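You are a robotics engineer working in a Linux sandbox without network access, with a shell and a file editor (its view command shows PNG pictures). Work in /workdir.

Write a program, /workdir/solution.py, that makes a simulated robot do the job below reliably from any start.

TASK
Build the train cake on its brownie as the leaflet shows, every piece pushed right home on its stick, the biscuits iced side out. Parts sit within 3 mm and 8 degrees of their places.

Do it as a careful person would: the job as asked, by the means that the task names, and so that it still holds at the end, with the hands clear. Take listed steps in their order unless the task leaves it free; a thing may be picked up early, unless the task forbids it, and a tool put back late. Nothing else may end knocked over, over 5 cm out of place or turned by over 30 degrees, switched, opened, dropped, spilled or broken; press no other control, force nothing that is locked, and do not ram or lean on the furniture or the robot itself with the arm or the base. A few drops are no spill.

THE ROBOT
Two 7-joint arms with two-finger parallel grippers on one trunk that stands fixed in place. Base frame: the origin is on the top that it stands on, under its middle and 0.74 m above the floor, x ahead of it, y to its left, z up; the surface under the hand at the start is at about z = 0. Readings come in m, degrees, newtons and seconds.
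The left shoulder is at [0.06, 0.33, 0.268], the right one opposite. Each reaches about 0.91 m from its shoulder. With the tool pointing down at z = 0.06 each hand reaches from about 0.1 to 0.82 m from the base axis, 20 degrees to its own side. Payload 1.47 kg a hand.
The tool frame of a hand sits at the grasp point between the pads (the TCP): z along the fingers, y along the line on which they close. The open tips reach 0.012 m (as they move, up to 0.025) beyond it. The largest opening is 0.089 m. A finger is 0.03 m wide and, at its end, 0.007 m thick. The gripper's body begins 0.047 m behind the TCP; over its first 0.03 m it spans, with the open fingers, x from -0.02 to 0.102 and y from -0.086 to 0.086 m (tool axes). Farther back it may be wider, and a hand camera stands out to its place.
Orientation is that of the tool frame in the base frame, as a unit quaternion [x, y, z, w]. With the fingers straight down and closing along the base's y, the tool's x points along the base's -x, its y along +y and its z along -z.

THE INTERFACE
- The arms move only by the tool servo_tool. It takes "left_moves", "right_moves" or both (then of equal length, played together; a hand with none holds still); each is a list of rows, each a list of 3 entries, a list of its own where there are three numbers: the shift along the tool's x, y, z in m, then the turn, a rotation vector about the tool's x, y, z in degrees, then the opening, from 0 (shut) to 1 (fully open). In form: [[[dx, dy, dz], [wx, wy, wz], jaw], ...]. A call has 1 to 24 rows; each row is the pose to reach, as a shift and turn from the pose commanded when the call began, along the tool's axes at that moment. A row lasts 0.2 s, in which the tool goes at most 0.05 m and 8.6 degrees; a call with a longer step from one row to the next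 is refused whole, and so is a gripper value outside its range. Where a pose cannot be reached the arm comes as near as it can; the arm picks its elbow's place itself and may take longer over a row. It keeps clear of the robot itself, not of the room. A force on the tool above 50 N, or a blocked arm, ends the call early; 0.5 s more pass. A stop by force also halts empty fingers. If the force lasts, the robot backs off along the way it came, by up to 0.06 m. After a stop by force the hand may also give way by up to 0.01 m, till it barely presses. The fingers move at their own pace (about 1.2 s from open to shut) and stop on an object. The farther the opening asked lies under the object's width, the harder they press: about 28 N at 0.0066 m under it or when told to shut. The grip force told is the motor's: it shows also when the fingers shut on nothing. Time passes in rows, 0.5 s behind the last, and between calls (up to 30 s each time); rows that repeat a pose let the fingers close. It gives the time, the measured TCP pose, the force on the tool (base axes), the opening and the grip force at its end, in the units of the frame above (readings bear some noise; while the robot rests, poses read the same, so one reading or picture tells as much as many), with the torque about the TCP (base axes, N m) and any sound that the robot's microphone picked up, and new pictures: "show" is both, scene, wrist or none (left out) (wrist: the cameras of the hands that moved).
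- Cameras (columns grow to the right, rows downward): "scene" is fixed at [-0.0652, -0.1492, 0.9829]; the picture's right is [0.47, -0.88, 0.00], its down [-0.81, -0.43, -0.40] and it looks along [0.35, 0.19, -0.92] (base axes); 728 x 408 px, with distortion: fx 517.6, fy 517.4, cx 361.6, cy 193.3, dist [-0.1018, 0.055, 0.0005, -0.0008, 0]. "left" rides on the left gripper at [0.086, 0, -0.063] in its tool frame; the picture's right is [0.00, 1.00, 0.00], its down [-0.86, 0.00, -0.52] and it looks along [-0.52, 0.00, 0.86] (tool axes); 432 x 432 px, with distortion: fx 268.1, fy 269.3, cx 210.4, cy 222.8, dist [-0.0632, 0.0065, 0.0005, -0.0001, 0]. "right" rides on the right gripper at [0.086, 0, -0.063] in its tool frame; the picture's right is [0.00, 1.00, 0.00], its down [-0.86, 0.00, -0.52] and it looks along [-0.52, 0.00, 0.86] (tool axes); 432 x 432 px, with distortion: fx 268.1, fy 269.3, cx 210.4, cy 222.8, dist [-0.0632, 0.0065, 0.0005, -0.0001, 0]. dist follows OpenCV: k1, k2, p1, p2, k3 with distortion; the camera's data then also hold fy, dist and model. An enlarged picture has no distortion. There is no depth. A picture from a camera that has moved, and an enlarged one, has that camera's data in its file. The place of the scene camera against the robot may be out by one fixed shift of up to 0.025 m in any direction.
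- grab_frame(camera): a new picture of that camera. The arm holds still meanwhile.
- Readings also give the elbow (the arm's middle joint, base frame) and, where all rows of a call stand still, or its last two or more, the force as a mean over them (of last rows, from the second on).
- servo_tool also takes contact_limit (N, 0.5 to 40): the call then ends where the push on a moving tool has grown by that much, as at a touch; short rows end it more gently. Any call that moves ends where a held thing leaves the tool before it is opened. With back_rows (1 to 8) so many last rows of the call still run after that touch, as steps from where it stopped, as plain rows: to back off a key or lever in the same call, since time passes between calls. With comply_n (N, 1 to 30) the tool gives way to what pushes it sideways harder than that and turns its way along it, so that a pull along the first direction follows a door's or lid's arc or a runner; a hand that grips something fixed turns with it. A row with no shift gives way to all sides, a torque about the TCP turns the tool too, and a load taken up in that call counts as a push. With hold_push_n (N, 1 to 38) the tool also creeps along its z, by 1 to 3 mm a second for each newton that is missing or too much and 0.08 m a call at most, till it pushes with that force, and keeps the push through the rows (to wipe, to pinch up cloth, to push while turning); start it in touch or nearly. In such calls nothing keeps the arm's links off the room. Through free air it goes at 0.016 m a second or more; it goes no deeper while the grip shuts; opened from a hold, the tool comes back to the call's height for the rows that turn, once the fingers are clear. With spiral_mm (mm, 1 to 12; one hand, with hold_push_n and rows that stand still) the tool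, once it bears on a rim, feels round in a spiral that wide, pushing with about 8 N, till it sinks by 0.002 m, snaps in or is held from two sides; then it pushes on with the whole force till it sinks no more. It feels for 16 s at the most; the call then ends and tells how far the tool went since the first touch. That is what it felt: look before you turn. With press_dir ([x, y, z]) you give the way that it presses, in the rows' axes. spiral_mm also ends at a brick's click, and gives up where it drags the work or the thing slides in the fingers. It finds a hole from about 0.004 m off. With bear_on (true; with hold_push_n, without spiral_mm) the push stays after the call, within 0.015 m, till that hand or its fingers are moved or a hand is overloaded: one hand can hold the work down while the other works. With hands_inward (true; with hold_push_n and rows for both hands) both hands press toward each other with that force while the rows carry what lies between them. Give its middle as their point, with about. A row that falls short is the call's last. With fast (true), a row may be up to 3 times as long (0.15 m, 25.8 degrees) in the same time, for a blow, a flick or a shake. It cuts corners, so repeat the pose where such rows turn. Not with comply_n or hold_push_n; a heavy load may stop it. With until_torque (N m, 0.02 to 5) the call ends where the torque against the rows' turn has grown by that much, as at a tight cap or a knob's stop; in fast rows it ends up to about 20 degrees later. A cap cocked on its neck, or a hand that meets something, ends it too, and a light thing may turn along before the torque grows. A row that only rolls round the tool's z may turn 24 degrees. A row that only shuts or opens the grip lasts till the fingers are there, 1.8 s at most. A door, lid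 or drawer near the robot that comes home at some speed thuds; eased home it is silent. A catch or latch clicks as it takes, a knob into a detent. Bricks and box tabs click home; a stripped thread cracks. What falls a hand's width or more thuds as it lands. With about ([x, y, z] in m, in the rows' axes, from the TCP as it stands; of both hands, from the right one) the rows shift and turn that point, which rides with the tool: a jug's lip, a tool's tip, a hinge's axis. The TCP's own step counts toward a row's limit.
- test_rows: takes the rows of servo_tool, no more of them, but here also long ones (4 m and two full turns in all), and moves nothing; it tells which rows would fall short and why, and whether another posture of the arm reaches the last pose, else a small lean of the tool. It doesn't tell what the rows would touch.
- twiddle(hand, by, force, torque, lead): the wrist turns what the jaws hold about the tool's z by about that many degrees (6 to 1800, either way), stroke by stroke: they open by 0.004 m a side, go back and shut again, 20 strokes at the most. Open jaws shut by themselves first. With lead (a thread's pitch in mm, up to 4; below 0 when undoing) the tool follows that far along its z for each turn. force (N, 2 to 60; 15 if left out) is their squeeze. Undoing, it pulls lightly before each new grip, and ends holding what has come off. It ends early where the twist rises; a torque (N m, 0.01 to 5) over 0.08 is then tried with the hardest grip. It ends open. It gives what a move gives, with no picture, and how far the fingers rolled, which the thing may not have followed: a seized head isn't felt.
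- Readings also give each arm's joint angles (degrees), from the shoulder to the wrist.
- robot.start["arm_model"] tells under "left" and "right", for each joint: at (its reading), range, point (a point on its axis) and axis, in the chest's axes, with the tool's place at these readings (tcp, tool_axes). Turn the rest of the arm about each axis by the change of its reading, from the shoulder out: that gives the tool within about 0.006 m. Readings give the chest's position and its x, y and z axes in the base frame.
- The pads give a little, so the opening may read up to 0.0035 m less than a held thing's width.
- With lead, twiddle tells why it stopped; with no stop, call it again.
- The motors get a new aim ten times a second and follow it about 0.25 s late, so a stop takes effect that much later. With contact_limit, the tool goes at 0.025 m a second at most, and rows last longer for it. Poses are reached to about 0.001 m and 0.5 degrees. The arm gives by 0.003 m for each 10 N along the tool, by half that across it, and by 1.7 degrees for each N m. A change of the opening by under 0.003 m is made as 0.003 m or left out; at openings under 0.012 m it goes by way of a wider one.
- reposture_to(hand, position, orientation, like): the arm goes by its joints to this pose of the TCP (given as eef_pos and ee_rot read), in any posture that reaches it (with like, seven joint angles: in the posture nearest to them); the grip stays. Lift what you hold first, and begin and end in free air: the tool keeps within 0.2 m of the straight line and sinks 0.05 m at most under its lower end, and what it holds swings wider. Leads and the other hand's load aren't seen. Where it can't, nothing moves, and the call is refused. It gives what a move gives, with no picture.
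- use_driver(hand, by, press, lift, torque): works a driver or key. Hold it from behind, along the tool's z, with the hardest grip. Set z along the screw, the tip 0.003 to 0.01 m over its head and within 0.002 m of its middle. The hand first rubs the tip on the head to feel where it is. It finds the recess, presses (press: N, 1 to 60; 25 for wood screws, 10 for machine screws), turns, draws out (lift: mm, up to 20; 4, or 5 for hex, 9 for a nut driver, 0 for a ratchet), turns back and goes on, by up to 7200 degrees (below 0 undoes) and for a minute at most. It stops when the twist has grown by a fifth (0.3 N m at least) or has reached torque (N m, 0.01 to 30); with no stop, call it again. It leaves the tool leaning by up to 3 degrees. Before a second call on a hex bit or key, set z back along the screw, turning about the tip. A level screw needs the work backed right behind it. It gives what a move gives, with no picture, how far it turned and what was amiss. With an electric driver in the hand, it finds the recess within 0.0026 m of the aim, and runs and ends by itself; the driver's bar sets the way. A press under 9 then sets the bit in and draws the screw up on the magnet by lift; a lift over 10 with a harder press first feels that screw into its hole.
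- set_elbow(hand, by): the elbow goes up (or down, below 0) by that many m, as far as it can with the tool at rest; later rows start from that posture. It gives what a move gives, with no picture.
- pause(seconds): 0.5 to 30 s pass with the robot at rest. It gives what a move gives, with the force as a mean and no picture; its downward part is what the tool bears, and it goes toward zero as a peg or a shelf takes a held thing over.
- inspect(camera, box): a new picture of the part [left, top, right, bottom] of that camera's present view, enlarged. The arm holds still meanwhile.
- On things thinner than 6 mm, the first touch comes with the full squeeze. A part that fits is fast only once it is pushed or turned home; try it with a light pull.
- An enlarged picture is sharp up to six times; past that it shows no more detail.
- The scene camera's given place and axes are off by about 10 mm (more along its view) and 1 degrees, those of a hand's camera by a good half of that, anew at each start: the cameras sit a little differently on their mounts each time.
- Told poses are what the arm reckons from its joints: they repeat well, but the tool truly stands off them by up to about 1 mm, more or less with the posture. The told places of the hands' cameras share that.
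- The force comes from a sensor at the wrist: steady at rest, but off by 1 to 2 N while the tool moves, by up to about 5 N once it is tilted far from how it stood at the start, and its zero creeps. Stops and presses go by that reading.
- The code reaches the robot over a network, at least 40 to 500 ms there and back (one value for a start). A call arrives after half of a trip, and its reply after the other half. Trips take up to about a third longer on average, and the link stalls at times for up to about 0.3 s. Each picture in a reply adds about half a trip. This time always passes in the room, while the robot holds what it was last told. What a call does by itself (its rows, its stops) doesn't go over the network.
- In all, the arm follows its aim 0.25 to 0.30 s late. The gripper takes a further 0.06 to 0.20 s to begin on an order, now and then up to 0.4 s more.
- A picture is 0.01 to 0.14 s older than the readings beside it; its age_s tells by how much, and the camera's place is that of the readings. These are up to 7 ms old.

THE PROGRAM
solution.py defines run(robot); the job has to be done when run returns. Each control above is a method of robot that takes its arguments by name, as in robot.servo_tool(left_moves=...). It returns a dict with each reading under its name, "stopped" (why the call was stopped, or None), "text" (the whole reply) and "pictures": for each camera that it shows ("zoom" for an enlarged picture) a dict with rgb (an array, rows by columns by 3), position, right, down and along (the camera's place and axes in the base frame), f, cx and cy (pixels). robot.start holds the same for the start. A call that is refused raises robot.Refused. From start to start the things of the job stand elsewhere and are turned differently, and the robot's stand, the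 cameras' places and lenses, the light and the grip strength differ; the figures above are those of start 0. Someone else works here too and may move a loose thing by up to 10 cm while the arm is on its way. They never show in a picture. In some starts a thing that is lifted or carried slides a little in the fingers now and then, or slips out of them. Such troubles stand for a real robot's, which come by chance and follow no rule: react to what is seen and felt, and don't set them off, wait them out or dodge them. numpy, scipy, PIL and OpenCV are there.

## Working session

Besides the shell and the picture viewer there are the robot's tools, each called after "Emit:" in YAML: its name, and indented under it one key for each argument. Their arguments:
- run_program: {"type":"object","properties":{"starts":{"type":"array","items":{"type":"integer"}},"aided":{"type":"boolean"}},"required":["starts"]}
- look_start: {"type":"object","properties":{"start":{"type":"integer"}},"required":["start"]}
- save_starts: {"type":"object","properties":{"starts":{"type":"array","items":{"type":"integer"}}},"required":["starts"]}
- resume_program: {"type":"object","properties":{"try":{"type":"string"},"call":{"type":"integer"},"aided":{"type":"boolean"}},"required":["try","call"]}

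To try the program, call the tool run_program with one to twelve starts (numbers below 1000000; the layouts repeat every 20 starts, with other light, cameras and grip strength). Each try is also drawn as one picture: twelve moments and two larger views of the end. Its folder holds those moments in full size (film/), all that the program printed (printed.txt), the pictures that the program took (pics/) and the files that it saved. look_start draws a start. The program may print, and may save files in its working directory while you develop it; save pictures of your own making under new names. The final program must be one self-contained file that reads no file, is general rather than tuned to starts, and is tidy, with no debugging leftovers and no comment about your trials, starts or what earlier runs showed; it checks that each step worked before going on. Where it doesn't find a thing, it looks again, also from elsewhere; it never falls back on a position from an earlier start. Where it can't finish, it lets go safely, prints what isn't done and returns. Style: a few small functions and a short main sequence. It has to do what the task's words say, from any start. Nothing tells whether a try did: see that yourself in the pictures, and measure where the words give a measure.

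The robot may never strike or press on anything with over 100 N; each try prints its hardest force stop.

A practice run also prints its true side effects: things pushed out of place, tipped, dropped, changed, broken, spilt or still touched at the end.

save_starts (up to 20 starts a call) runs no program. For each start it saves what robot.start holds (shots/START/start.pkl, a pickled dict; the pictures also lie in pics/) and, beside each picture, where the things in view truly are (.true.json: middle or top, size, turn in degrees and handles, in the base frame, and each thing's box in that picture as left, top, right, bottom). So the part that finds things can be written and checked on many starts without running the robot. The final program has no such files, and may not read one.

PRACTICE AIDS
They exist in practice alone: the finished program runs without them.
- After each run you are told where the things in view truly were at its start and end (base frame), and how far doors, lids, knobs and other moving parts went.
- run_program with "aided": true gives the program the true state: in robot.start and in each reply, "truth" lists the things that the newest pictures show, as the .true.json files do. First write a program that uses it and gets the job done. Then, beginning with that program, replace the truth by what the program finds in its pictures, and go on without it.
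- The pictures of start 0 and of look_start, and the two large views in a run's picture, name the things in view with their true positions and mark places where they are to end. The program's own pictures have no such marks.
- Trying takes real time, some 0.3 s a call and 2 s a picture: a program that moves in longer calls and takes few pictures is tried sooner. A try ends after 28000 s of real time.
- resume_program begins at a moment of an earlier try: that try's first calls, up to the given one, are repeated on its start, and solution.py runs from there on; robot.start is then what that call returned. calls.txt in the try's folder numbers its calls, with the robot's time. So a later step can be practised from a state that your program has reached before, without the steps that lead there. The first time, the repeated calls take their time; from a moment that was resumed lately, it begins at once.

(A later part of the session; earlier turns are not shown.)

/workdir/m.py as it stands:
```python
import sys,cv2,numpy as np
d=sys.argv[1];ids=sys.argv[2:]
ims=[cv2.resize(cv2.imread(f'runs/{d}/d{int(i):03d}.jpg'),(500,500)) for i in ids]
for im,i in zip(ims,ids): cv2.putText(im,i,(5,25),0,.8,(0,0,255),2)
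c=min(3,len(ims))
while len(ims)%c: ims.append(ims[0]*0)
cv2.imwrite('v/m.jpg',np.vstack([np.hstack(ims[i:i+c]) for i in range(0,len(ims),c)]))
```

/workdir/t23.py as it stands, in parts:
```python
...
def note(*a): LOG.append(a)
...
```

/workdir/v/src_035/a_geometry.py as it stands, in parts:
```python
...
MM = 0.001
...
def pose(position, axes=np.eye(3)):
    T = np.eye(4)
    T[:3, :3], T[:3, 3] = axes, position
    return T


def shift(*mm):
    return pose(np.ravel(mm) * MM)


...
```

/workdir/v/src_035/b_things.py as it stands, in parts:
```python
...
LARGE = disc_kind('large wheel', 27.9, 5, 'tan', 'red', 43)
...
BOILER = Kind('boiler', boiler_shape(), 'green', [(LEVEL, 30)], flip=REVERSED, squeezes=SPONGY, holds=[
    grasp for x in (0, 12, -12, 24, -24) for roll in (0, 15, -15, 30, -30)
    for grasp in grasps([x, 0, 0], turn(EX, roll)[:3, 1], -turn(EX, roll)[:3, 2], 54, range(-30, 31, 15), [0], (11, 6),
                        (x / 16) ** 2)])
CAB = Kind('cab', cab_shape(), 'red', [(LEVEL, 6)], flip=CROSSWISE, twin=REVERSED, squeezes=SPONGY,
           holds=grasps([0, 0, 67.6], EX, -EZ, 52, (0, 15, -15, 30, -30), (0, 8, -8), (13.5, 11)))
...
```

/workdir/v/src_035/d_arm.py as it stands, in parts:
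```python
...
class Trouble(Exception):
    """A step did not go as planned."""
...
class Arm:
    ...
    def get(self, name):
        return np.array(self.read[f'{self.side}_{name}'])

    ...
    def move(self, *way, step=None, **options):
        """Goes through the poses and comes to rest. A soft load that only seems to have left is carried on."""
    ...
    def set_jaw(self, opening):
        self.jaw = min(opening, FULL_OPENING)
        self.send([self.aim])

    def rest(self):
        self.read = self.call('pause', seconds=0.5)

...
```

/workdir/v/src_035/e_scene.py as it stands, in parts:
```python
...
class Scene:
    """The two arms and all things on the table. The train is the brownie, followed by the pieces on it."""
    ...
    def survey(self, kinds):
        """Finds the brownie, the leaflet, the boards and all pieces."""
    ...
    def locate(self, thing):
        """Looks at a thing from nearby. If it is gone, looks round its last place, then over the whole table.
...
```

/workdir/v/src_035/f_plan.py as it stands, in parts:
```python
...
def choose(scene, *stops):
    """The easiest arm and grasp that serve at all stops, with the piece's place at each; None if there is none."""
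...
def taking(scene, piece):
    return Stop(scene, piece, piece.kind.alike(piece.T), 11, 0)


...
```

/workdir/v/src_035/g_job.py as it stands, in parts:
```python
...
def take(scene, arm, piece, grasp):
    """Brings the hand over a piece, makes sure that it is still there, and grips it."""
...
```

```bash
cd /workdir && cat > gr.py <<'E'
import glob,re,sys
for f in sorted(glob.glob('runs/0[23]*_start*/log.txt')):
    step=None;D={}
    for l in open(f):
        t=l[5:].split()
        if not t: continue
        if t[0]=='=====': step=' '.join(t[1:-2])
        if step in('boiler','cab'):
            if t[0]=='grip': D.setdefault(step,[]).append('%s:%s/%s'%(t[1][:-1],t[2][:-1],t[3][:-1]))
            if t[0]=='in' and step in D: D[step].append('(%s)'%t[-1][:-1])
    if D: print(f[5:-8].replace('_start',' '),' | '.join(k[0]+' '+' '.join(v[:9]) for k,v in D.items()))
E
python gr.py
```

```text
023 0 b -:57.2/0.0 0.2:54.0/0.1 3.4:50.1/1.5 6.6:48.0/2.7 (2.1) (1.4) (2.8) | c -:54.9/0.1 0.2:52.0/1.2 3.4:47.6/1.8 6.6:45.6/2.8 (1.8) (2.7) (2.4)
024 1 b 3.4:51.2/0.8 6.6:48.5/2.7 (2.0) (1.6) (2.6) | c 3.4:48.8/1.5 6.6:45.5/2.7 (2.0) (2.3) (2.6)
024 10 b 3.4:51.2/0.6 6.6:46.4/3.1 (2.7) (2.1) (2.7) | c 3.4:49.2/1.2 6.6:47.6/4.7 (1.9) (2.1) (2.3)
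024 2 b 3.4:51.1/0.9 6.6:47.2/2.5 (3.1) (2.3) (2.6) | c 3.4:49.3/1.5 6.6:45.4/2.7 (2.5) (3.0) (3.3)
024 3 b 3.4:51.2/0.5 6.6:48.0/2.5 (2.1) (1.5) (2.0) | c 3.4:50.1/1.5 6.6:46.0/2.1 9.8:43.6/4.4 (3.5) (4.2) (3.9)
024 4 b 3.4:50.8/1.5 6.6:48.7/2.3 9.8:45.9/5.5 (4.8) (4.7) (4.6) | c 3.4:49.3/2.0 6.6:45.9/3.0 (1.9) (1.8) (2.6)
024 5 b 3.4:51.2/1.2 6.6:48.0/2.6 (2.0) (1.7) (2.4) | c 3.4:48.8/1.7 6.6:46.1/3.8 (3.1) (3.1) (2.6)
024 6 b 3.4:51.1/0.5 6.6:48.0/2.4 9.8:45.6/4.1 (3.9) (3.6) (3.1) | c 3.4:48.7/1.0 6.6:46.1/2.7 (2.7) (2.5) (2.9)
024 7 b 3.4:51.3/0.8 6.6:47.9/2.9 (2.0) (2.4) (2.0) | c 3.4:49.0/1.6 6.6:46.0/2.6 (2.1) (2.6) (2.7)
024 8 b 3.4:50.0/1.9 6.6:48.8/2.6 (1.6) (1.9) (2.4)
024 9 b 3.4:51.2/1.3 6.6:48.8/3.3 (2.1) (2.0) (2.0) | c 3.4:48.8/1.3 6.6:46.7/1.8 9.8:43.5/4.6 (3.9) (4.0) (4.0)
026 45 b 3.4:50.8/1.4 6.6:48.5/3.4 (3.1) (2.6) (3.0) | c 3.4:49.6/1.4 6.6:45.6/2.6 (2.9) (2.3) (2.7)
026 8 b 3.4:51.2/1.4 6.6:47.6/3.7 (3.1) (3.1) (2.6) | c 3.4:49.6/1.4 6.6:45.2/2.7 (2.4) (1.9) (1.9)
034 31 b 3.4:51.3/1.4 6.6:48.1/2.4 9.8:45.5/4.2 (4.0) (3.7) (4.1) (3.9) (4.7) | c 3.4:48.8/2.3 6.6:46.0/3.2 (2.3) (2.7) (3.2)
034 32 b 3.4:51.3/1.6 6.6:48.0/1.7 9.8:45.6/3.7 (4.0) (3.5) (3.6) | c 3.4:49.2/1.6 6.6:45.9/2.6 (2.6) (1.9) (2.4)
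034 33 b 3.4:51.1/0.9 6.6:48.4/2.3 9.8:46.4/4.8 (5.2) (4.7) (4.6) | c 3.4:48.8/1.2 6.6:46.8/2.9 (2.7) (2.9) (2.4)
034 34 b 3.4:51.3/1.0 6.6:48.0/2.5 (2.4) (2.5) (1.8) | c 3.4:49.3/1.5 6.6:46.0/3.1 (2.5) (2.4) (2.3)
034 35 b 3.4:51.3/0.6 6.6:47.3/2.4 9.8:43.2/3.9 (4.5) (4.1) (3.6) | c 3.4:49.0/1.6 6.6:44.9/3.9 (3.7) (3.7) (3.7)
034 36 b 3.4:50.8/0.9 6.6:48.0/2.4 9.8:45.6/3.1 (3.4) (3.2) (3.8) | c 3.4:49.2/1.9 6.6:46.0/2.8 (2.1) (2.8) (2.6)
034 37 b 3.4:51.2/1.4 6.6:47.3/2.1 9.8:48.5/0.1 3.4:50.3/0.3 6.6:47.3/1.0 9.8:44.4/3.0 (3.0) (2.7) (3.3) | c 3.4:47.9/1.7 6.6:46.1/3.8 (2.5) (2.3) (3.1)
034 38 b 3.4:51.3/1.6 6.6:47.9/2.4 9.8:45.9/4.9 (4.4) (3.5) (4.0) | c 3.4:49.0/1.1 6.6:44.5/3.7 (4.5) (3.7) (3.4)
034 39 b 3.4:51.2/1.2 6.6:47.9/2.0 9.8:45.9/3.7 (3.3) (2.9) (3.5) | c 3.4:48.7/1.4 6.6:46.5/3.2 (2.8) (2.6) (2.3)
034 46 b 3.4:49.3/2.3 6.6:48.6/7.6 (0.1) 3.4:51.1/0.6 6.6:46.5/2.9 (2.8) (2.4) (1.6) | c 3.4:47.9/1.9 6.6:46.5/1.5 9.8:43.0/4.1 (2.9) (3.3) (3.1)
034 48 b 3.4:50.0/2.1 6.6:44.0/0.1 9.8:44.9/4.2 (0.0) 3.4:51.2/0.7 6.6:48.8/3.8 (1.0) (1.3) (1.0) | c 3.4:48.5/1.5 6.6:45.6/1.9 9.8:43.2/3.3 (3.9) (3.5) (3.5)
034 49 b 3.4:51.2/1.0 6.6:47.6/3.3 (2.9) (2.6) (3.0) | c 3.4:49.1/1.6 6.6:46.1/3.1 (2.4) (2.4) (2.4)
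035 40 b 3.4:50.8/1.1 6.6:48.3/2.1 9.8:45.8/3.6 (3.6) (3.5) (3.7) | c 3.4:49.3/1.8 6.6:45.8/2.5 (2.6) (2.1) (2.5)
035 41 b 3.4:51.1/1.0 6.6:48.5/2.3 9.8:45.5/5.5 (3.6) (3.4) (3.8) | c 3.4:48.8/1.8 6.6:45.9/2.8 (2.4) (2.5) (2.7)
035 42 b 3.4:50.8/1.5 6.6:48.3/0.8 9.8:44.0/4.3 (3.3) (2.9) (3.3) | c 3.4:48.3/1.9 6.6:45.1/2.0 9.8:43.5/4.0 (4.0) (3.5) (3.4)
035 43 b 3.4:51.2/0.7 6.6:48.0/2.3 9.8:45.9/5.2 (4.4) (4.3) (4.2) | c 3.4:48.7/1.1 6.6:46.8/1.8 9.8:44.0/3.8 (3.5) (4.0) (4.0)
035 44 b 3.4:51.5/1.4 6.6:48.1/3.5 (3.2) (2.6) (3.0) | c 3.4:48.4/1.5 6.6:45.5/2.8 (2.2) (3.0) (2.8)
035 47 b 3.4:51.1/1.0 6.6:48.5/2.6 (2.2) (2.1) (2.1) | c 3.4:48.8/1.5 6.6:46.0/3.4 (2.7) (2.7) (2.8)
035 54 b 3.4:49.9/1.1 6.6:48.0/1.8 9.8:44.3/1.5 3.4:50.8/0.3 6.6:47.1/0.9 9.8:44.0/2.6 (2.1) (3.3) (2.4) | c 3.4:49.3/2.3 6.6:45.9/1.4 9.8:40.9/0.0
035 55 b 3.4:50.4/1.2 6.6:47.6/3.3 (3.0) (3.2) (2.5) | c 3.4:49.1/1.7 6.6:45.6/3.4 (3.6) (2.9) (3.2)
035 57 b 3.4:50.9/1.4 6.6:48.6/2.7 (2.0) (1.4) (2.3) | c 3.4:49.0/2.3 6.6:46.7/2.4 9.8:44.5/4.4 (4.4) (3.8) (4.1)
035 65 b 3.4:50.8/1.4 6.6:48.3/2.1 9.8:45.5/3.8 (3.2) (3.5) (3.2) | c 3.4:48.6/1.7 6.6:45.5/2.2 9.8:43.0/4.8 (4.6) (4.8) (4.6)
035 68 b 3.4:50.8/1.1 6.6:48.4/1.8 9.8:46.0/3.7 (3.2) (2.9) (3.3) | c 3.4:49.6/1.2 6.6:46.4/2.7 (2.0) (1.8) (1.9)
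035 69 b 3.4:51.2/1.0 6.6:47.9/2.6 (1.5) (1.6) (2.3) | c 3.4:48.8/1.8 6.6:45.6/2.8 (2.8) (2.6) (2.9)
```

```bash
cd /workdir && ls runs/035_start54 | grep -v '^d[0-9]'; sed -n '/===== cab/,$p' runs/035_start54/log.txt | sed -n '12,50p' | cut -c1-150; sed -n '560,580p' runs/035_start54/calls.txt | cut -c1-250
```

```text
calls.txt
dumps.pkl
film
film.png
log.txt
pics
printed.txt
solution.py
1304   grip 3.40 49.30 2.30
1309   grip 6.60 45.90 1.40
1316   grip 9.80 40.90 0.00
1320 TROUBLE the fingers found no cab
1334       flips 0.60 0.37 0.60
1334       flips 0.57 0.41 0.60
1335       flips 0.53 0.36 0.51
1335   recheck cab 0.60 @[357.4 -175.3 41.4] d<[-2.6 0.4 -0.1] [-0.1 1.7 -0.3]>
1335   confirm brownie 0.59 @[271.7 25.4 67.4] d<[2.2 0.2 -0.9] [-0.3 -0.0 -0.0]>
1335   confirm cab 0.36 @[357.4 -176.1 40.6] d<[-0.3 -0.7 -0.8] [-0.0 0.6 -3.6]>
1335   confirm roof 0.54 @[260.8 -116.2 18.5] d<[1.3 0.5 0.2] [-1.1 1.0 1.3]>
1335   confirm gumdrop 0.70 @[386.7 -212.6 15.6] d<[-0.0 2.4 -0.0] [0.3 -0.2 -2.0]>
1337 plan right 1.76 grasp 0.00 strain [0.7 0.3] crowd [0.0 0.7] checks 30 <[358.7 -175.2 83.4] az -89 lean 2 to 6> <[329.7 24.5 131.5] az 90 lean 0 t
1340   confirm cab 0.52 @[358.7 -174.7 40.4] d<[1.2 0.6 -1.0] [0.0 0.3 1.0]>
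1343   confirm cab 0.63 @[358.0 -170.4 37.1] d<[1.8 5.7 -4.2] [1.3 -2.0 -1.0]>
     (d069)
1343 TROUBLE the cab has been moved
1360       flips 0.60 0.37 0.61
1360       flips 0.59 0.37 0.60
1361       flips 0.60 0.36 0.61
1361   recheck cab 0.60 @[360.0 -175.2 41.3] d<[4.6 0.3 -0.1] [-0.5 -0.2 -179.7]>
1361   confirm brownie 0.59 @[271.4 25.5 67.3] d<[1.9 0.4 -1.0] [-0.2 0.0 0.0]>
1361   confirm cab 0.41 @[357.9 -177.1 39.8] d<[-2.8 -2.7 -1.5] [-1.3 1.3 -0.8]>
1361   confirm roof 0.51 @[260.6 -116.3 18.6] d<[1.2 0.4 0.2] [-1.1 0.9 1.0]>
1361   confirm gumdrop 0.75 @[386.4 -212.6 15.6] d<[-0.3 2.3 -0.1] [0.1 -0.2 -2.6]>
1363 plan right 1.76 grasp 0.00 strain [0.7 0.3] crowd [0.0 0.7] checks 32 <[358.8 -175.2 83.3] az -88 lean 2 to -177> <[329.7 24.5 131.5] az 90 lean 
1366   confirm cab 0.61 @[359.3 -174.6 40.3] d<[0.5 0.7 -0.9] [0.2 -2.0 -0.4]>
1368   confirm cab 0.56 @[358.4 -170.8 37.4] d<[-2.2 5.2 -3.9] [1.5 1.0 -0.7]>
     (d070)
1368 TROUBLE the cab has been moved
1384       flips 0.54 0.35 0.57
1385       flips 0.56 0.39 0.54
1386       flips 0.53 0.35 0.47
1386   recheck cab 0.56 @[360.0 -175.4 41.0] d<[0.4 -0.3 -0.3] [5.7 -0.0 -178.6]>
1386   confirm brownie 0.57 @[271.5 25.3 67.3] d<[2.0 0.1 -0.9] [-0.3 -0.0 -0.0]>
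1386   confirm cab 0.38 @[358.3 -177.5 39.3] d<[-2.7 -2.8 -1.8] [-1.2 1.7 -1.9]>
1386   confirm roof 0.50 @[260.7 -116.2 18.6] d<[1.2 0.5 0.2] [-1.0 0.6 1.0]>
1386   confirm gumdrop 0.67 @[386.6 -212.6 15.7] d<[-0.2 2.4 0.0] [0.1 -0.1 -1.3]>
1388 plan right 1.73 grasp 0.00 strain [0.7 0.3] crowd [0.0 0.7] checks 30 <[358.5 -175.4 83.0] az -87 lean 2 to 178> <[329.7 24.5 131.5] az 90 lean 0
560 1009.1 s servo_tool
561 1009.5 s test_rows
562 1011.2 s servo_tool
563 1011.5 s test_rows
564 1017.2 s servo_tool
565 1020.1 s servo_tool
566 1020.5 s grab_frame
567 1021.0 s inspect
568 1021.5 s test_rows
569 1027.2 s servo_tool
570 1029.0 s servo_tool
571 1029.3 s grab_frame
572 1029.8 s inspect
573 1031.9 s test_rows
574 1032.3 s test_rows
575 1033.4 s servo_tool
576 1036.1 s servo_tool
577 1036.4 s inspect
578 1038.7 s servo_tool
579 1039.1 s inspect
580 1039.6 s test_rows
```

View /workdir/runs/035_start54/film.png

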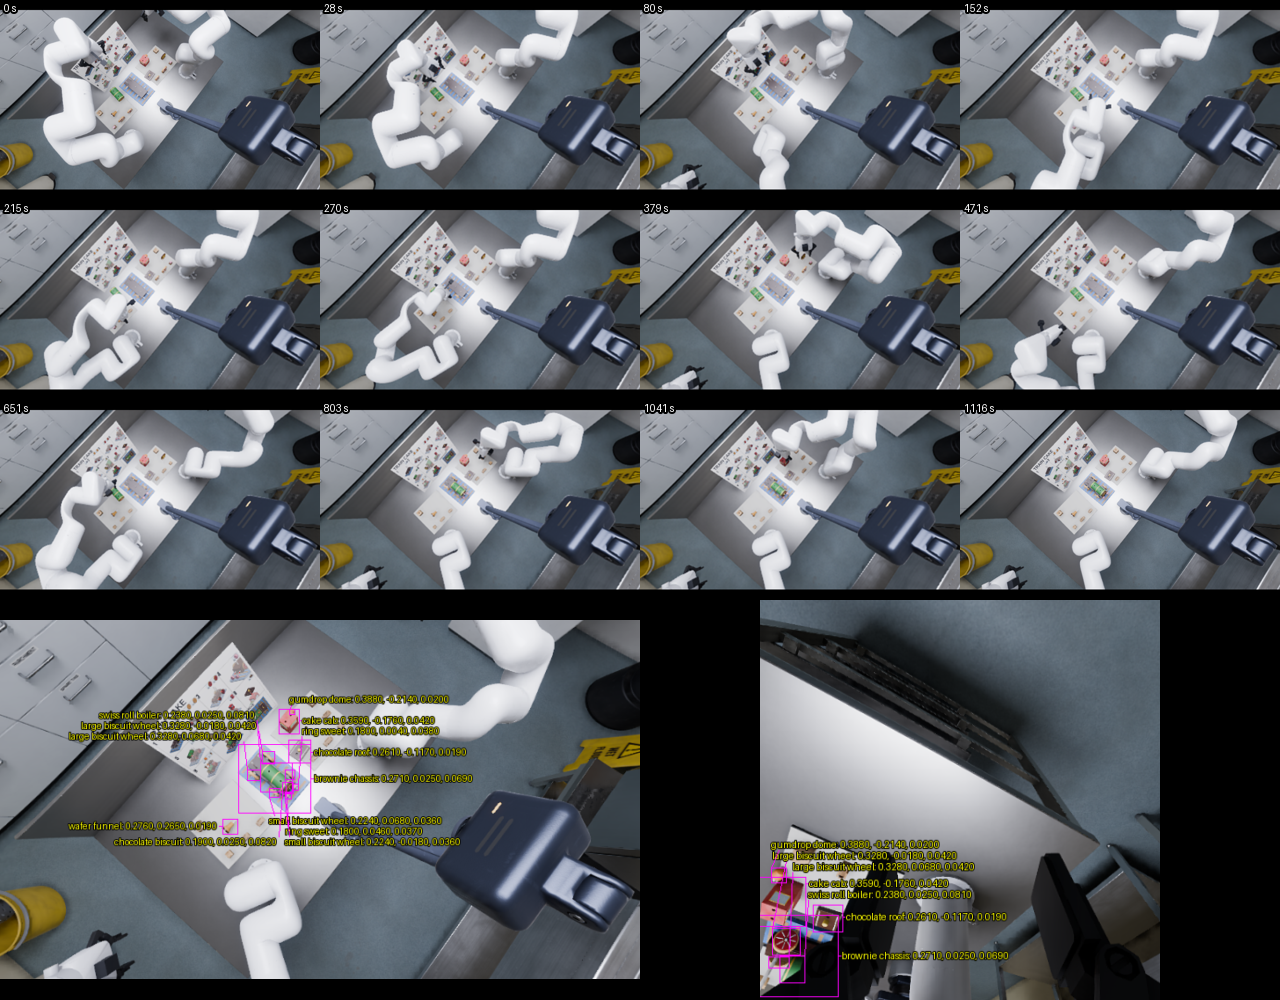

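```bash
cd /workdir && cat x_funnel.py xbuild.sh; python m.py 035_start54 69
```

```text
def run(robot):
    import random
    scene = Scene(robot)
    scene.survey([BOILER, LARGE, LARGE, SMALL, SMALL, RING, RING, FUNNEL])
    piece = next(t for t in scene.loose if t.kind is FUNNEL)
    every = list(FUNNEL.grasps); rnd = random.Random(1)
    class Broke(Exception): pass
    def trial(arm, piece, width):
        home = arm.aim
        for name, asks in PROTOCOL:
            out = []
            for k in range(8):
                arm.set_jaw(width + 5 * MM)
                arm.move(pose([0, 0, rnd.uniform(0, 1.5) * MM]) @ home @ shift(rnd.uniform(-1.5, 1.5), 0, 0))
                for under in asks:
                    arm.set_jaw(width - under * MM); a = (arm.get('opening') * 1e3, float(arm.get('grasp_force')))
                    arm.rest(); b = (arm.get('opening') * 1e3, float(arm.get('grasp_force')))
                out.append('%.1f/%.1f' % b)
                if min(a[0], b[0]) < width / MM - under - 1.5 or max(a[1], b[1]) > 8.5 or (b[1] < .3 and k):
                    arm.rest()
                    note('EXP', arm.side, width * 1e3, name, *out, 'BROKE', list(a), arm.get('opening') * 1e3, arm.get('grasp_force')); arm.set_jaw(width + 11 * MM); raise Broke
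            note('EXP', arm.side, width * 1e3, name, *out)
        arm.set_jaw(width + 11 * MM)
        raise Trouble('next')
    global grip
    grip = trial
    A, B = [('1.8', [1.8])], [('now', [-0.6, 2.6])]
    try:
        for width, lean, PROTOCOL in ((18, (0, 25), A + B), (18, (25, 60), A + B), (32, (0, 25), A), (32, (35, 60), A), (32, (0, 25), B), (32, (35, 60), B)):
            scene.locate(piece)
            FUNNEL.grasps = [g for g in every if abs(g.width / MM - width) < 1]
            stop = taking(scene, piece)
            leans = np.degrees(np.arccos(np.clip(-stop.poses[..., 2, 2], -1, 1)))
            stop.crowds[(leans < lean[0]) | (leans > lean[1])] = np.inf
            if plan := choose(scene, stop):
                piece.T = plan.places[0]
                note('EXP at', inv(plan.grasp.T)[:3, 3] * 1e3, inv(plan.grasp.T)[:3, 2], piece.T @ plan.grasp.T)
                with contextlib.suppress(Trouble):
                    take(scene, plan.arm, piece, plan.grasp)
    except Broke:
        pass
#!/bin/bash
# experiment build: library + experiment's run() + debug helpers
cat src/*.py $1 debug.py > solution.py
```

View /workdir/v/m.jpg

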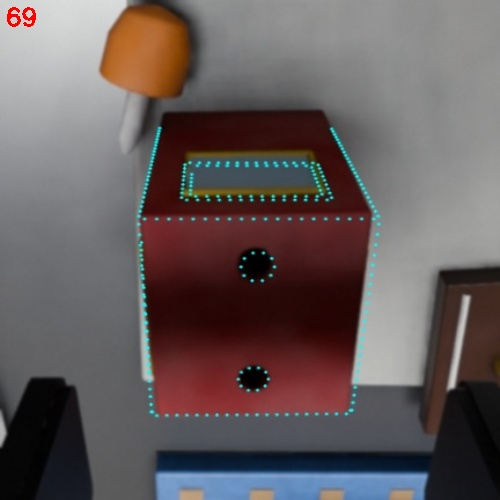

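```bash
cd /workdir && cat > x_grip.py <<'E'

def run(robot):
    import random
    scene = Scene(robot)
    scene.survey([BOILER, CAB, LARGE, LARGE])
    rnd = random.Random(1)
    def sample(arm):
        return '%.1f/%.1f' % (arm.get('opening') * 1e3, arm.get('grasp_force'))
    def trial(arm, piece, width):
        home = arm.aim
        for name, asks in PROTOCOL:
            for k in range(5):
                arm.set_jaw(width + 11 * MM)
                arm.move(pose([0, 0, rnd.uniform(0, 1.5) * MM]) @ home @ shift(rnd.uniform(-1.5, 1.5), rnd.uniform(-1, 1), 0))
                out = []
                for under in asks:
                    t = arm.read['time']; arm.set_jaw(width - under * MM); out.append('[%.1f] %.1fs %s' % (width / MM - under, arm.read['time'] - t, sample(arm)))
                    if under > 0:
                        for _ in range(2):
                            arm.rest(); out.append(sample(arm))
                note('EXP', piece.kind.name, arm.side, name, *out)
        arm.set_jaw(width + 11 * MM)
        raise Trouble('next')
    global grip
    grip = trial
    PROTOCOL = [('a', [5]), ('b', [7]), ('c', [-2, 7]), ('d', [9]), ('e', [3.4, 6.6])]
    for kind in (CAB, BOILER):
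        piece = next(t for t in scene.loose if t.kind is kind)
        scene.locate(piece)
        if plan := choose(scene, taking(scene, piece)):
            piece.T = plan.places[0]
            with contextlib.suppress(Trouble):
                take(scene, plan.arm, piece, plan.grasp)
E
./xbuild.sh x_grip.py; sed -n '/===== dome/,$p' runs/035_start69/log.txt | grep -v 'out \|flips' | cut -c1-170 | head -50
```

```text
1382 ===== dome 720.60 897.10
1392   recheck gumdrop 0.78 @[359.7 -134.8 27.0] d<[-0.7 -0.9 -13.3] az -18 lean 10 to -87>
1392   confirm brownie 0.62 @[259.1 9.4 68.3] d<[-0.0 -0.7 -0.2] [-0.2 0.0 -0.1]>
1392   confirm gumdrop 0.81 @[358.9 -134.6 26.8] d<[-0.8 0.2 -0.3] [0.2 0.9 0.0]>
1396 plan right 5.93 grasp 2.70 strain [1.0 1.1] crowd [0.0 1.1] checks 739 <[359.7 -134.4 57.6] az -60 lean 22 to -59> <[262.4 10.0 135.0] az 167 lean 22 to 167>
1402   confirm gumdrop 0.95 @[359.0 -133.8 26.0] d<[-0.7 0.9 -1.0] [1.2 0.8 -0.0]>
1405   confirm gumdrop 0.07 @[359.6 -135.0 27.0] d<[-0.1 -0.2 -0.1] [0.0 -0.0 0.0]>
     (d091)
1405 TROUBLE the gumdrop has been moved
1416   recheck gumdrop 0.00 @[367.2 -145.8 26.8] d<[7.5 -11.0 -0.2] [0.7 -0.1 0.1]>
1434   search gumdrop 0.65 @[316.0 -157.4 16.9]
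1444   recheck gumdrop 0.84 @[316.7 -157.9 19.0] d<[0.7 -0.5 2.1] [1.4 -2.6 -1.1]>
1444   confirm brownie 0.62 @[259.1 9.1 68.5] d<[-0.2 -1.0 -0.1] [-0.2 0.1 -0.0]>
1444   confirm gumdrop 0.52 @[316.7 -158.2 18.9] d<[-0.1 -0.3 -0.1] [0.1 -0.1 -1.3]>
1446 no plan 2 480
1448 no plan 2 440
1454 plan right 4.96 grasp 2.70 strain [1.1] crowd [1.1] checks 666 <[262.4 10.0 135.0] az 167 lean 22 to 167>
1455 plan right 1.10 grasp 0.70 strain [0.1 0.1] crowd [0.3 0.0] checks 35 <[310.0 -161.6 38.5] az 29 lean 2 to -151> <[290.0 -217.9 45.5] az 90 lean 3 to -90>
1459   confirm gumdrop 0.98 @[316.5 -158.1 18.0] d<[-0.2 -0.2 -1.0] [-0.5 0.9 -0.8]>
1461   confirm gumdrop 1.00 @[316.4 -158.4 18.0] d<[-0.3 -0.5 -1.0] [0.2 -0.4 -0.0]>
     (d092)
1465   grip 4 21.60 5.50
1469   in hand 0.98 2 @[6.7 0.5 18.6] d<[0.4 0.5 -1.3] [-0.1 -1.8 1.0]> 4.80
     (d093)
1469 plan right 0.12 grasp 0 strain [0.1] crowd [0.0] checks 3 <[289.7 -218.4 44.0] az 91 lean 5 to -87>
1489   felt to -1.50
1505   recheck gumdrop 0.79 @[289.9 -208.7 18.8] d<[-0.9 -0.0 -0.1] [2.0 0.0 0.4]>
1505   confirm brownie 0.63 @[259.1 9.2 68.5] d<[-0.1 -0.7 -0.1] [0.1 0.1 -0.1]>
1505   confirm gumdrop 0.73 @[289.3 -208.2 18.2] d<[-0.6 0.5 -0.6] [0.5 -0.0 0.4]>
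1506 no plan 2 368
1508 no plan 2 356
1513 plan right 4.96 grasp 2.70 strain [1.1] crowd [1.1] checks 781 <[262.4 10.0 135.0] az 167 lean 22 to 167>
1514 plan right 1.38 grasp 0.76 strain [0.1 0.1] crowd [0.4 0.0] checks 43 <[290.0 -212.5 38.4] az 91 lean 5 to -89> <[295.0 -207.9 45.7] az 90 lean 3 to -90>
1517   confirm gumdrop 0.99 @[289.7 -208.6 18.2] d<[-0.2 0.1 -0.6] [0.3 0.0 -0.3]>
1519   confirm gumdrop 0.72 @[290.0 -209.4 18.6] d<[0.1 -0.7 -0.2] [-0.5 -0.0 0.7]>
     (d094)
1524   grip 4 21.60 6.30
1528   in hand 0.90 1 @[1.2 -0.0 20.5] d<[-0.6 -0.0 0.3] [-0.1 -4.5 1.9]> 5.70
     (d095)
1528 plan right 0.17 grasp 0 strain [0.2] crowd [0.0] checks 3 <[300.2 -208.9 46.2] az 92 lean 8 to -88>
1548   felt to -3.00
1563   recheck gumdrop 0.80 @[300.3 -203.3 18.8] d<[-0.3 1.5 0.6] [1.8 -0.0 0.2]>
1563   confirm brownie 0.62 @[258.8 9.5 68.2] d<[-0.4 -0.5 -0.3] [-0.0 0.0 -0.2]>
1563   confirm gumdrop 0.67 @[299.6 -202.9 18.4] d<[-0.7 0.5 -0.5] [0.9 -0.1 1.8]>
1564 no plan 2 368
1566 no plan 2 356
1571 plan right 4.96 grasp 2.70 strain [1.1] crowd [1.1] checks 781 <[262.4 10.0 135.0] az 167 lean 22 to 167>
1572 plan right 1.30 grasp 0.76 strain [0.1 0.1] crowd [0.4 0.0] checks 39 <[300.3 -206.8 38.4] az 90 lean 5 to -90> <[300.0 -207.9 45.7] az 90 lean 3 to -90>
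1575   confirm gumdrop 1.00 @[300.3 -203.5 18.2] d<[-0.0 -0.2 -0.7] [0.1 0.0 -0.5]>
1577   confirm gumdrop 0.67 @[300.4 -204.7 18.9] d<[0.1 -1.4 0.0] [-0.5 -0.0 0.4]>
```

Emit:
run_program:
  starts: [54,46,48,37]

```text
start 54: the program ran to its end; ended at 624 s after 370 calls; force stops 0; side effects: tc cab broken; picture: runs/036_start54/film.png
truly, at the start (base frame, m): brownie chassis middle [0.27, 0.025, 0.069], turned -90.0 degrees; small biscuit wheel middle [0.199, 0.185, 0.037], turned -94.0 degrees; large biscuit wheel middle [0.204, 0.269, 0.043], turned -94.0 degrees; ring sweet middle [0.209, 0.349, 0.035], turned -94.0 degrees; small biscuit wheel middle [0.199, -0.134, 0.037], turned -91.0 degrees; large biscuit wheel middle [0.198, -0.219, 0.043], turned -91.0 degrees; ring sweet middle [0.197, -0.299, 0.035], turned -91.0 degrees; swiss roll boiler middle [0.362, 0.151, 0.033], turned 84.0 degrees; chocolate biscuit middle [0.272, -0.3, 0.04], turned -91.0 degrees; cake cab middle [0.36, -0.176, 0.042], turned -88.0 degrees; chocolate roof middle [0.26, -0.117, 0.019], turned 95.0 degrees; wafer funnel middle [0.276, 0.265, 0.019], turned 172.0 degrees; gumdrop dome middle [0.388, -0.215, 0.019], turned 1.0 degrees; train cake leaflet middle [0.547, -0.004, 0.133], turned -89.0 degrees; second train cake board middle [0.278, -0.22, 0.016], turned -91.0 degrees; first train cake board middle [0.284, 0.264, 0.016], turned -94.0 degrees
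truly, at the end (base frame, m): brownie chassis middle [0.27, 0.025, 0.069], turned -90.0 degrees; small biscuit wheel middle [0.199, 0.185, 0.037], turned -94.0 degrees; large biscuit wheel middle [0.204, 0.269, 0.043], turned -94.0 degrees; ring sweet middle [0.209, 0.349, 0.035], turned -94.0 degrees; small biscuit wheel middle [0.199, -0.134, 0.037], turned -91.0 degrees; large biscuit wheel middle [0.198, -0.219, 0.043], turned -91.0 degrees; ring sweet middle [0.197, -0.299, 0.035], turned -91.0 degrees; swiss roll boiler middle [0.366, 0.151, 0.033], turned 84.0 degrees; chocolate biscuit middle [0.272, -0.3, 0.04], turned -91.0 degrees; cake cab middle [0.359, -0.177, 0.042], turned -88.0 degrees; chocolate roof middle [0.26, -0.117, 0.019], turned 95.0 degrees; wafer funnel middle [0.276, 0.265, 0.019], turned 172.0 degrees; gumdrop dome middle [0.389, -0.21, 0.02], turned 2.0 degrees; first train cake board middle [0.284, 0.264, 0.016], turned -94.0 degrees; train cake leaflet middle [0.547, -0.004, 0.133], turned -89.0 degrees; second train cake board middle [0.278, -0.22, 0.016], turned -91.0 degrees

start 46: the program ran to its end; ended at 536 s after 369 calls; force stops 0; side effects: none; picture: runs/036_start46/film.png
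truly, at the start (base frame, m): brownie chassis middle [0.253, 0.021, 0.069], turned -88.0 degrees; small biscuit wheel middle [0.194, 0.178, 0.037], turned -94.0 degrees; large biscuit wheel middle [0.2, 0.262, 0.043], turned -94.0 degrees; ring sweet middle [0.206, 0.342, 0.035], turned -94.0 degrees; small biscuit wheel middle [0.195, -0.13, 0.037], turned -90.0 degrees; large biscuit wheel middle [0.195, -0.215, 0.043], turned -90.0 degrees; ring sweet middle [0.195, -0.295, 0.035], turned -90.0 degrees; swiss roll boiler middle [0.382, 0.185, 0.033], turned -155.0 degrees; chocolate biscuit middle [0.27, -0.295, 0.04], turned -90.0 degrees; cake cab middle [0.285, -0.11, 0.042], turned 162.0 degrees; chocolate roof middle [0.371, -0.232, 0.019], turned 100.0 degrees; wafer funnel middle [0.409, 0.314, 0.017], turned -123.0 degrees; gumdrop dome middle [0.386, -0.112, 0.028], turned -11.0 degrees; second train cake board middle [0.275, -0.215, 0.016], turned -90.0 degrees; train cake leaflet middle [0.547, 0.033, 0.133], turned -90.0 degrees; first train cake board middle [0.28, 0.257, 0.016], turned -94.0 degrees
truly, at the end (base frame, m): brownie chassis middle [0.253, 0.021, 0.069], turned -88.0 degrees; small biscuit wheel middle [0.194, 0.178, 0.037], turned -94.0 degrees; large biscuit wheel middle [0.2, 0.262, 0.043], turned -94.0 degrees; ring sweet middle [0.206, 0.342, 0.035], turned -94.0 degrees; small biscuit wheel middle [0.195, -0.13, 0.037], turned -90.0 degrees; large biscuit wheel middle [0.195, -0.215, 0.043], turned -90.0 degrees; ring sweet middle [0.195, -0.295, 0.035], turned -90.0 degrees; swiss roll boiler middle [0.383, 0.181, 0.033], turned -155.0 degrees; chocolate biscuit middle [0.27, -0.295, 0.04], turned -90.0 degrees; cake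 cab middle [0.284, -0.111, 0.042], turned 161.0 degrees; chocolate roof middle [0.371, -0.232, 0.019], turned 100.0 degrees; wafer funnel middle [0.408, 0.313, 0.017], turned -124.0 degrees; gumdrop dome middle [0.386, -0.112, 0.028], turned -11.0 degrees; first train cake board middle [0.28, 0.257, 0.016], turned -94.0 degrees; train cake leaflet middle [0.547, 0.033, 0.133], turned -90.0 degrees; second train cake board middle [0.275, -0.215, 0.016], turned -90.0 degrees

start 48: the program ran to its end; ended at 510 s after 367 calls; force stops 0; side effects: tc cab broken; picture: runs/036_start48/film.png
truly, at the start (base frame, m): brownie chassis middle [0.256, -0.084, 0.069], turned -91.0 degrees; small biscuit wheel middle [0.186, 0.076, 0.037], turned -86.0 degrees; large biscuit wheel middle [0.181, 0.16, 0.043], turned -86.0 degrees; ring sweet middle [0.176, 0.24, 0.035], turned -86.0 degrees; small biscuit wheel middle [0.208, -0.234, 0.037], turned -94.0 degrees; large biscuit wheel middle [0.202, -0.319, 0.043], turned -94.0 degrees; swiss roll boiler middle [0.311, 0.065, 0.033], turned 85.0 degrees; chocolate biscuit middle [0.272, -0.404, 0.04], turned -94.0 degrees; cake cab middle [0.303, -0.229, 0.042], turned -119.0 degrees; chocolate roof middle [0.347, -0.334, 0.019], turned -4.0 degrees; wafer funnel middle [0.294, 0.213, 0.019], turned 97.0 degrees; gumdrop dome middle [0.351, -0.415, 0.032], turned -94.0 degrees; train cake leaflet middle [0.534, -0.082, 0.133], turned -91.0 degrees; second train cake board middle [0.282, -0.325, 0.016], turned -94.0 degrees; first train cake board middle [0.26, 0.165, 0.016], turned -86.0 degrees
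truly, at the end (base frame, m): brownie chassis middle [0.256, -0.084, 0.069], turned -91.0 degrees; small biscuit wheel middle [0.186, 0.075, 0.037], turned -86.0 degrees; large biscuit wheel middle [0.181, 0.16, 0.043], turned -86.0 degrees; ring sweet middle [0.176, 0.24, 0.035], turned -86.0 degrees; small biscuit wheel middle [0.208, -0.234, 0.037], turned -94.0 degrees; large biscuit wheel middle [0.202, -0.319, 0.043], turned -94.0 degrees; ring sweet middle [0.197, -0.399, 0.035], turned -94.0 degrees; swiss roll boiler middle [0.31, 0.064, 0.033], turned 85.0 degrees; chocolate biscuit middle [0.272, -0.404, 0.04], turned -94.0 degrees; cake cab middle [0.304, -0.231, 0.042], turned -119.0 degrees; chocolate roof middle [0.347, -0.334, 0.019], turned -4.0 degrees; wafer funnel middle [0.294, 0.213, 0.019], turned 97.0 degrees; gumdrop dome middle [0.351, -0.415, 0.032], turned -94.0 degrees; first train cake board middle [0.261, 0.165, 0.016], turned -86.0 degrees; train cake leaflet middle [0.534, -0.082, 0.133], turned -91.0 degrees; second train cake board middle [0.282, -0.325, 0.016], turned -94.0 degrees

start 37: the program ran to its end; ended at 768 s after 458 calls; force stops 0; side effects: none; picture: runs/036_start37/film.png
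truly, at the start (base frame, m): brownie chassis middle [0.313, -0.026, 0.069], turned -85.0 degrees; small biscuit wheel middle [0.229, 0.132, 0.037], turned -91.0 degrees; large biscuit wheel middle [0.23, 0.217, 0.043], turned -91.0 degrees; ring sweet middle [0.232, 0.297, 0.035], turned -91.0 degrees; small biscuit wheel middle [0.223, -0.2, 0.037], turned -81.0 degrees; large biscuit wheel middle [0.235, -0.284, 0.043], turned -81.0 degrees; ring sweet middle [0.247, -0.363, 0.035], turned -81.0 degrees; swiss roll boiler middle [0.315, 0.229, 0.033], turned -102.0 degrees; chocolate biscuit middle [0.322, -0.352, 0.04], turned -81.0 degrees; cake cab middle [0.41, -0.161, 0.042], turned 171.0 degrees; chocolate roof middle [0.326, -0.27, 0.019], turned 17.0 degrees; wafer funnel middle [0.418, 0.152, 0.017], turned 96.0 degrees; gumdrop dome middle [0.49, -0.299, 0.011], turned 156.0 degrees; train cake leaflet middle [0.587, -0.048, 0.133], turned -85.0 degrees; first train cake board middle [0.31, 0.216, 0.016], turned -91.0 degrees
truly, at the end (base frame, m): brownie chassis middle [0.313, -0.026, 0.069], turned -85.0 degrees; small biscuit wheel middle [0.229, 0.132, 0.037], turned -91.0 degrees; large biscuit wheel middle [0.231, 0.217, 0.043], turned -91.0 degrees; ring sweet middle [0.232, 0.297, 0.035], turned -91.0 degrees; small biscuit wheel middle [0.223, -0.2, 0.037], turned -81.0 degrees; large biscuit wheel middle [0.235, -0.284, 0.043], turned -81.0 degrees; ring sweet middle [0.247, -0.363, 0.035], turned -81.0 degrees; swiss roll boiler middle [0.32, 0.229, 0.033], turned -101.0 degrees; chocolate biscuit middle [0.322, -0.352, 0.04], turned -81.0 degrees; cake cab middle [0.41, -0.161, 0.042], turned 171.0 degrees; chocolate roof middle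 [0.326, -0.27, 0.019], turned 17.0 degrees; wafer funnel middle [0.418, 0.152, 0.017], turned 96.0 degrees; gumdrop dome middle [0.49, -0.299, 0.011], turned 156.0 degrees; first train cake board middle [0.311, 0.216, 0.016], turned -91.0 degrees; train cake leaflet middle [0.587, -0.048, 0.133], turned -85.0 degrees
```

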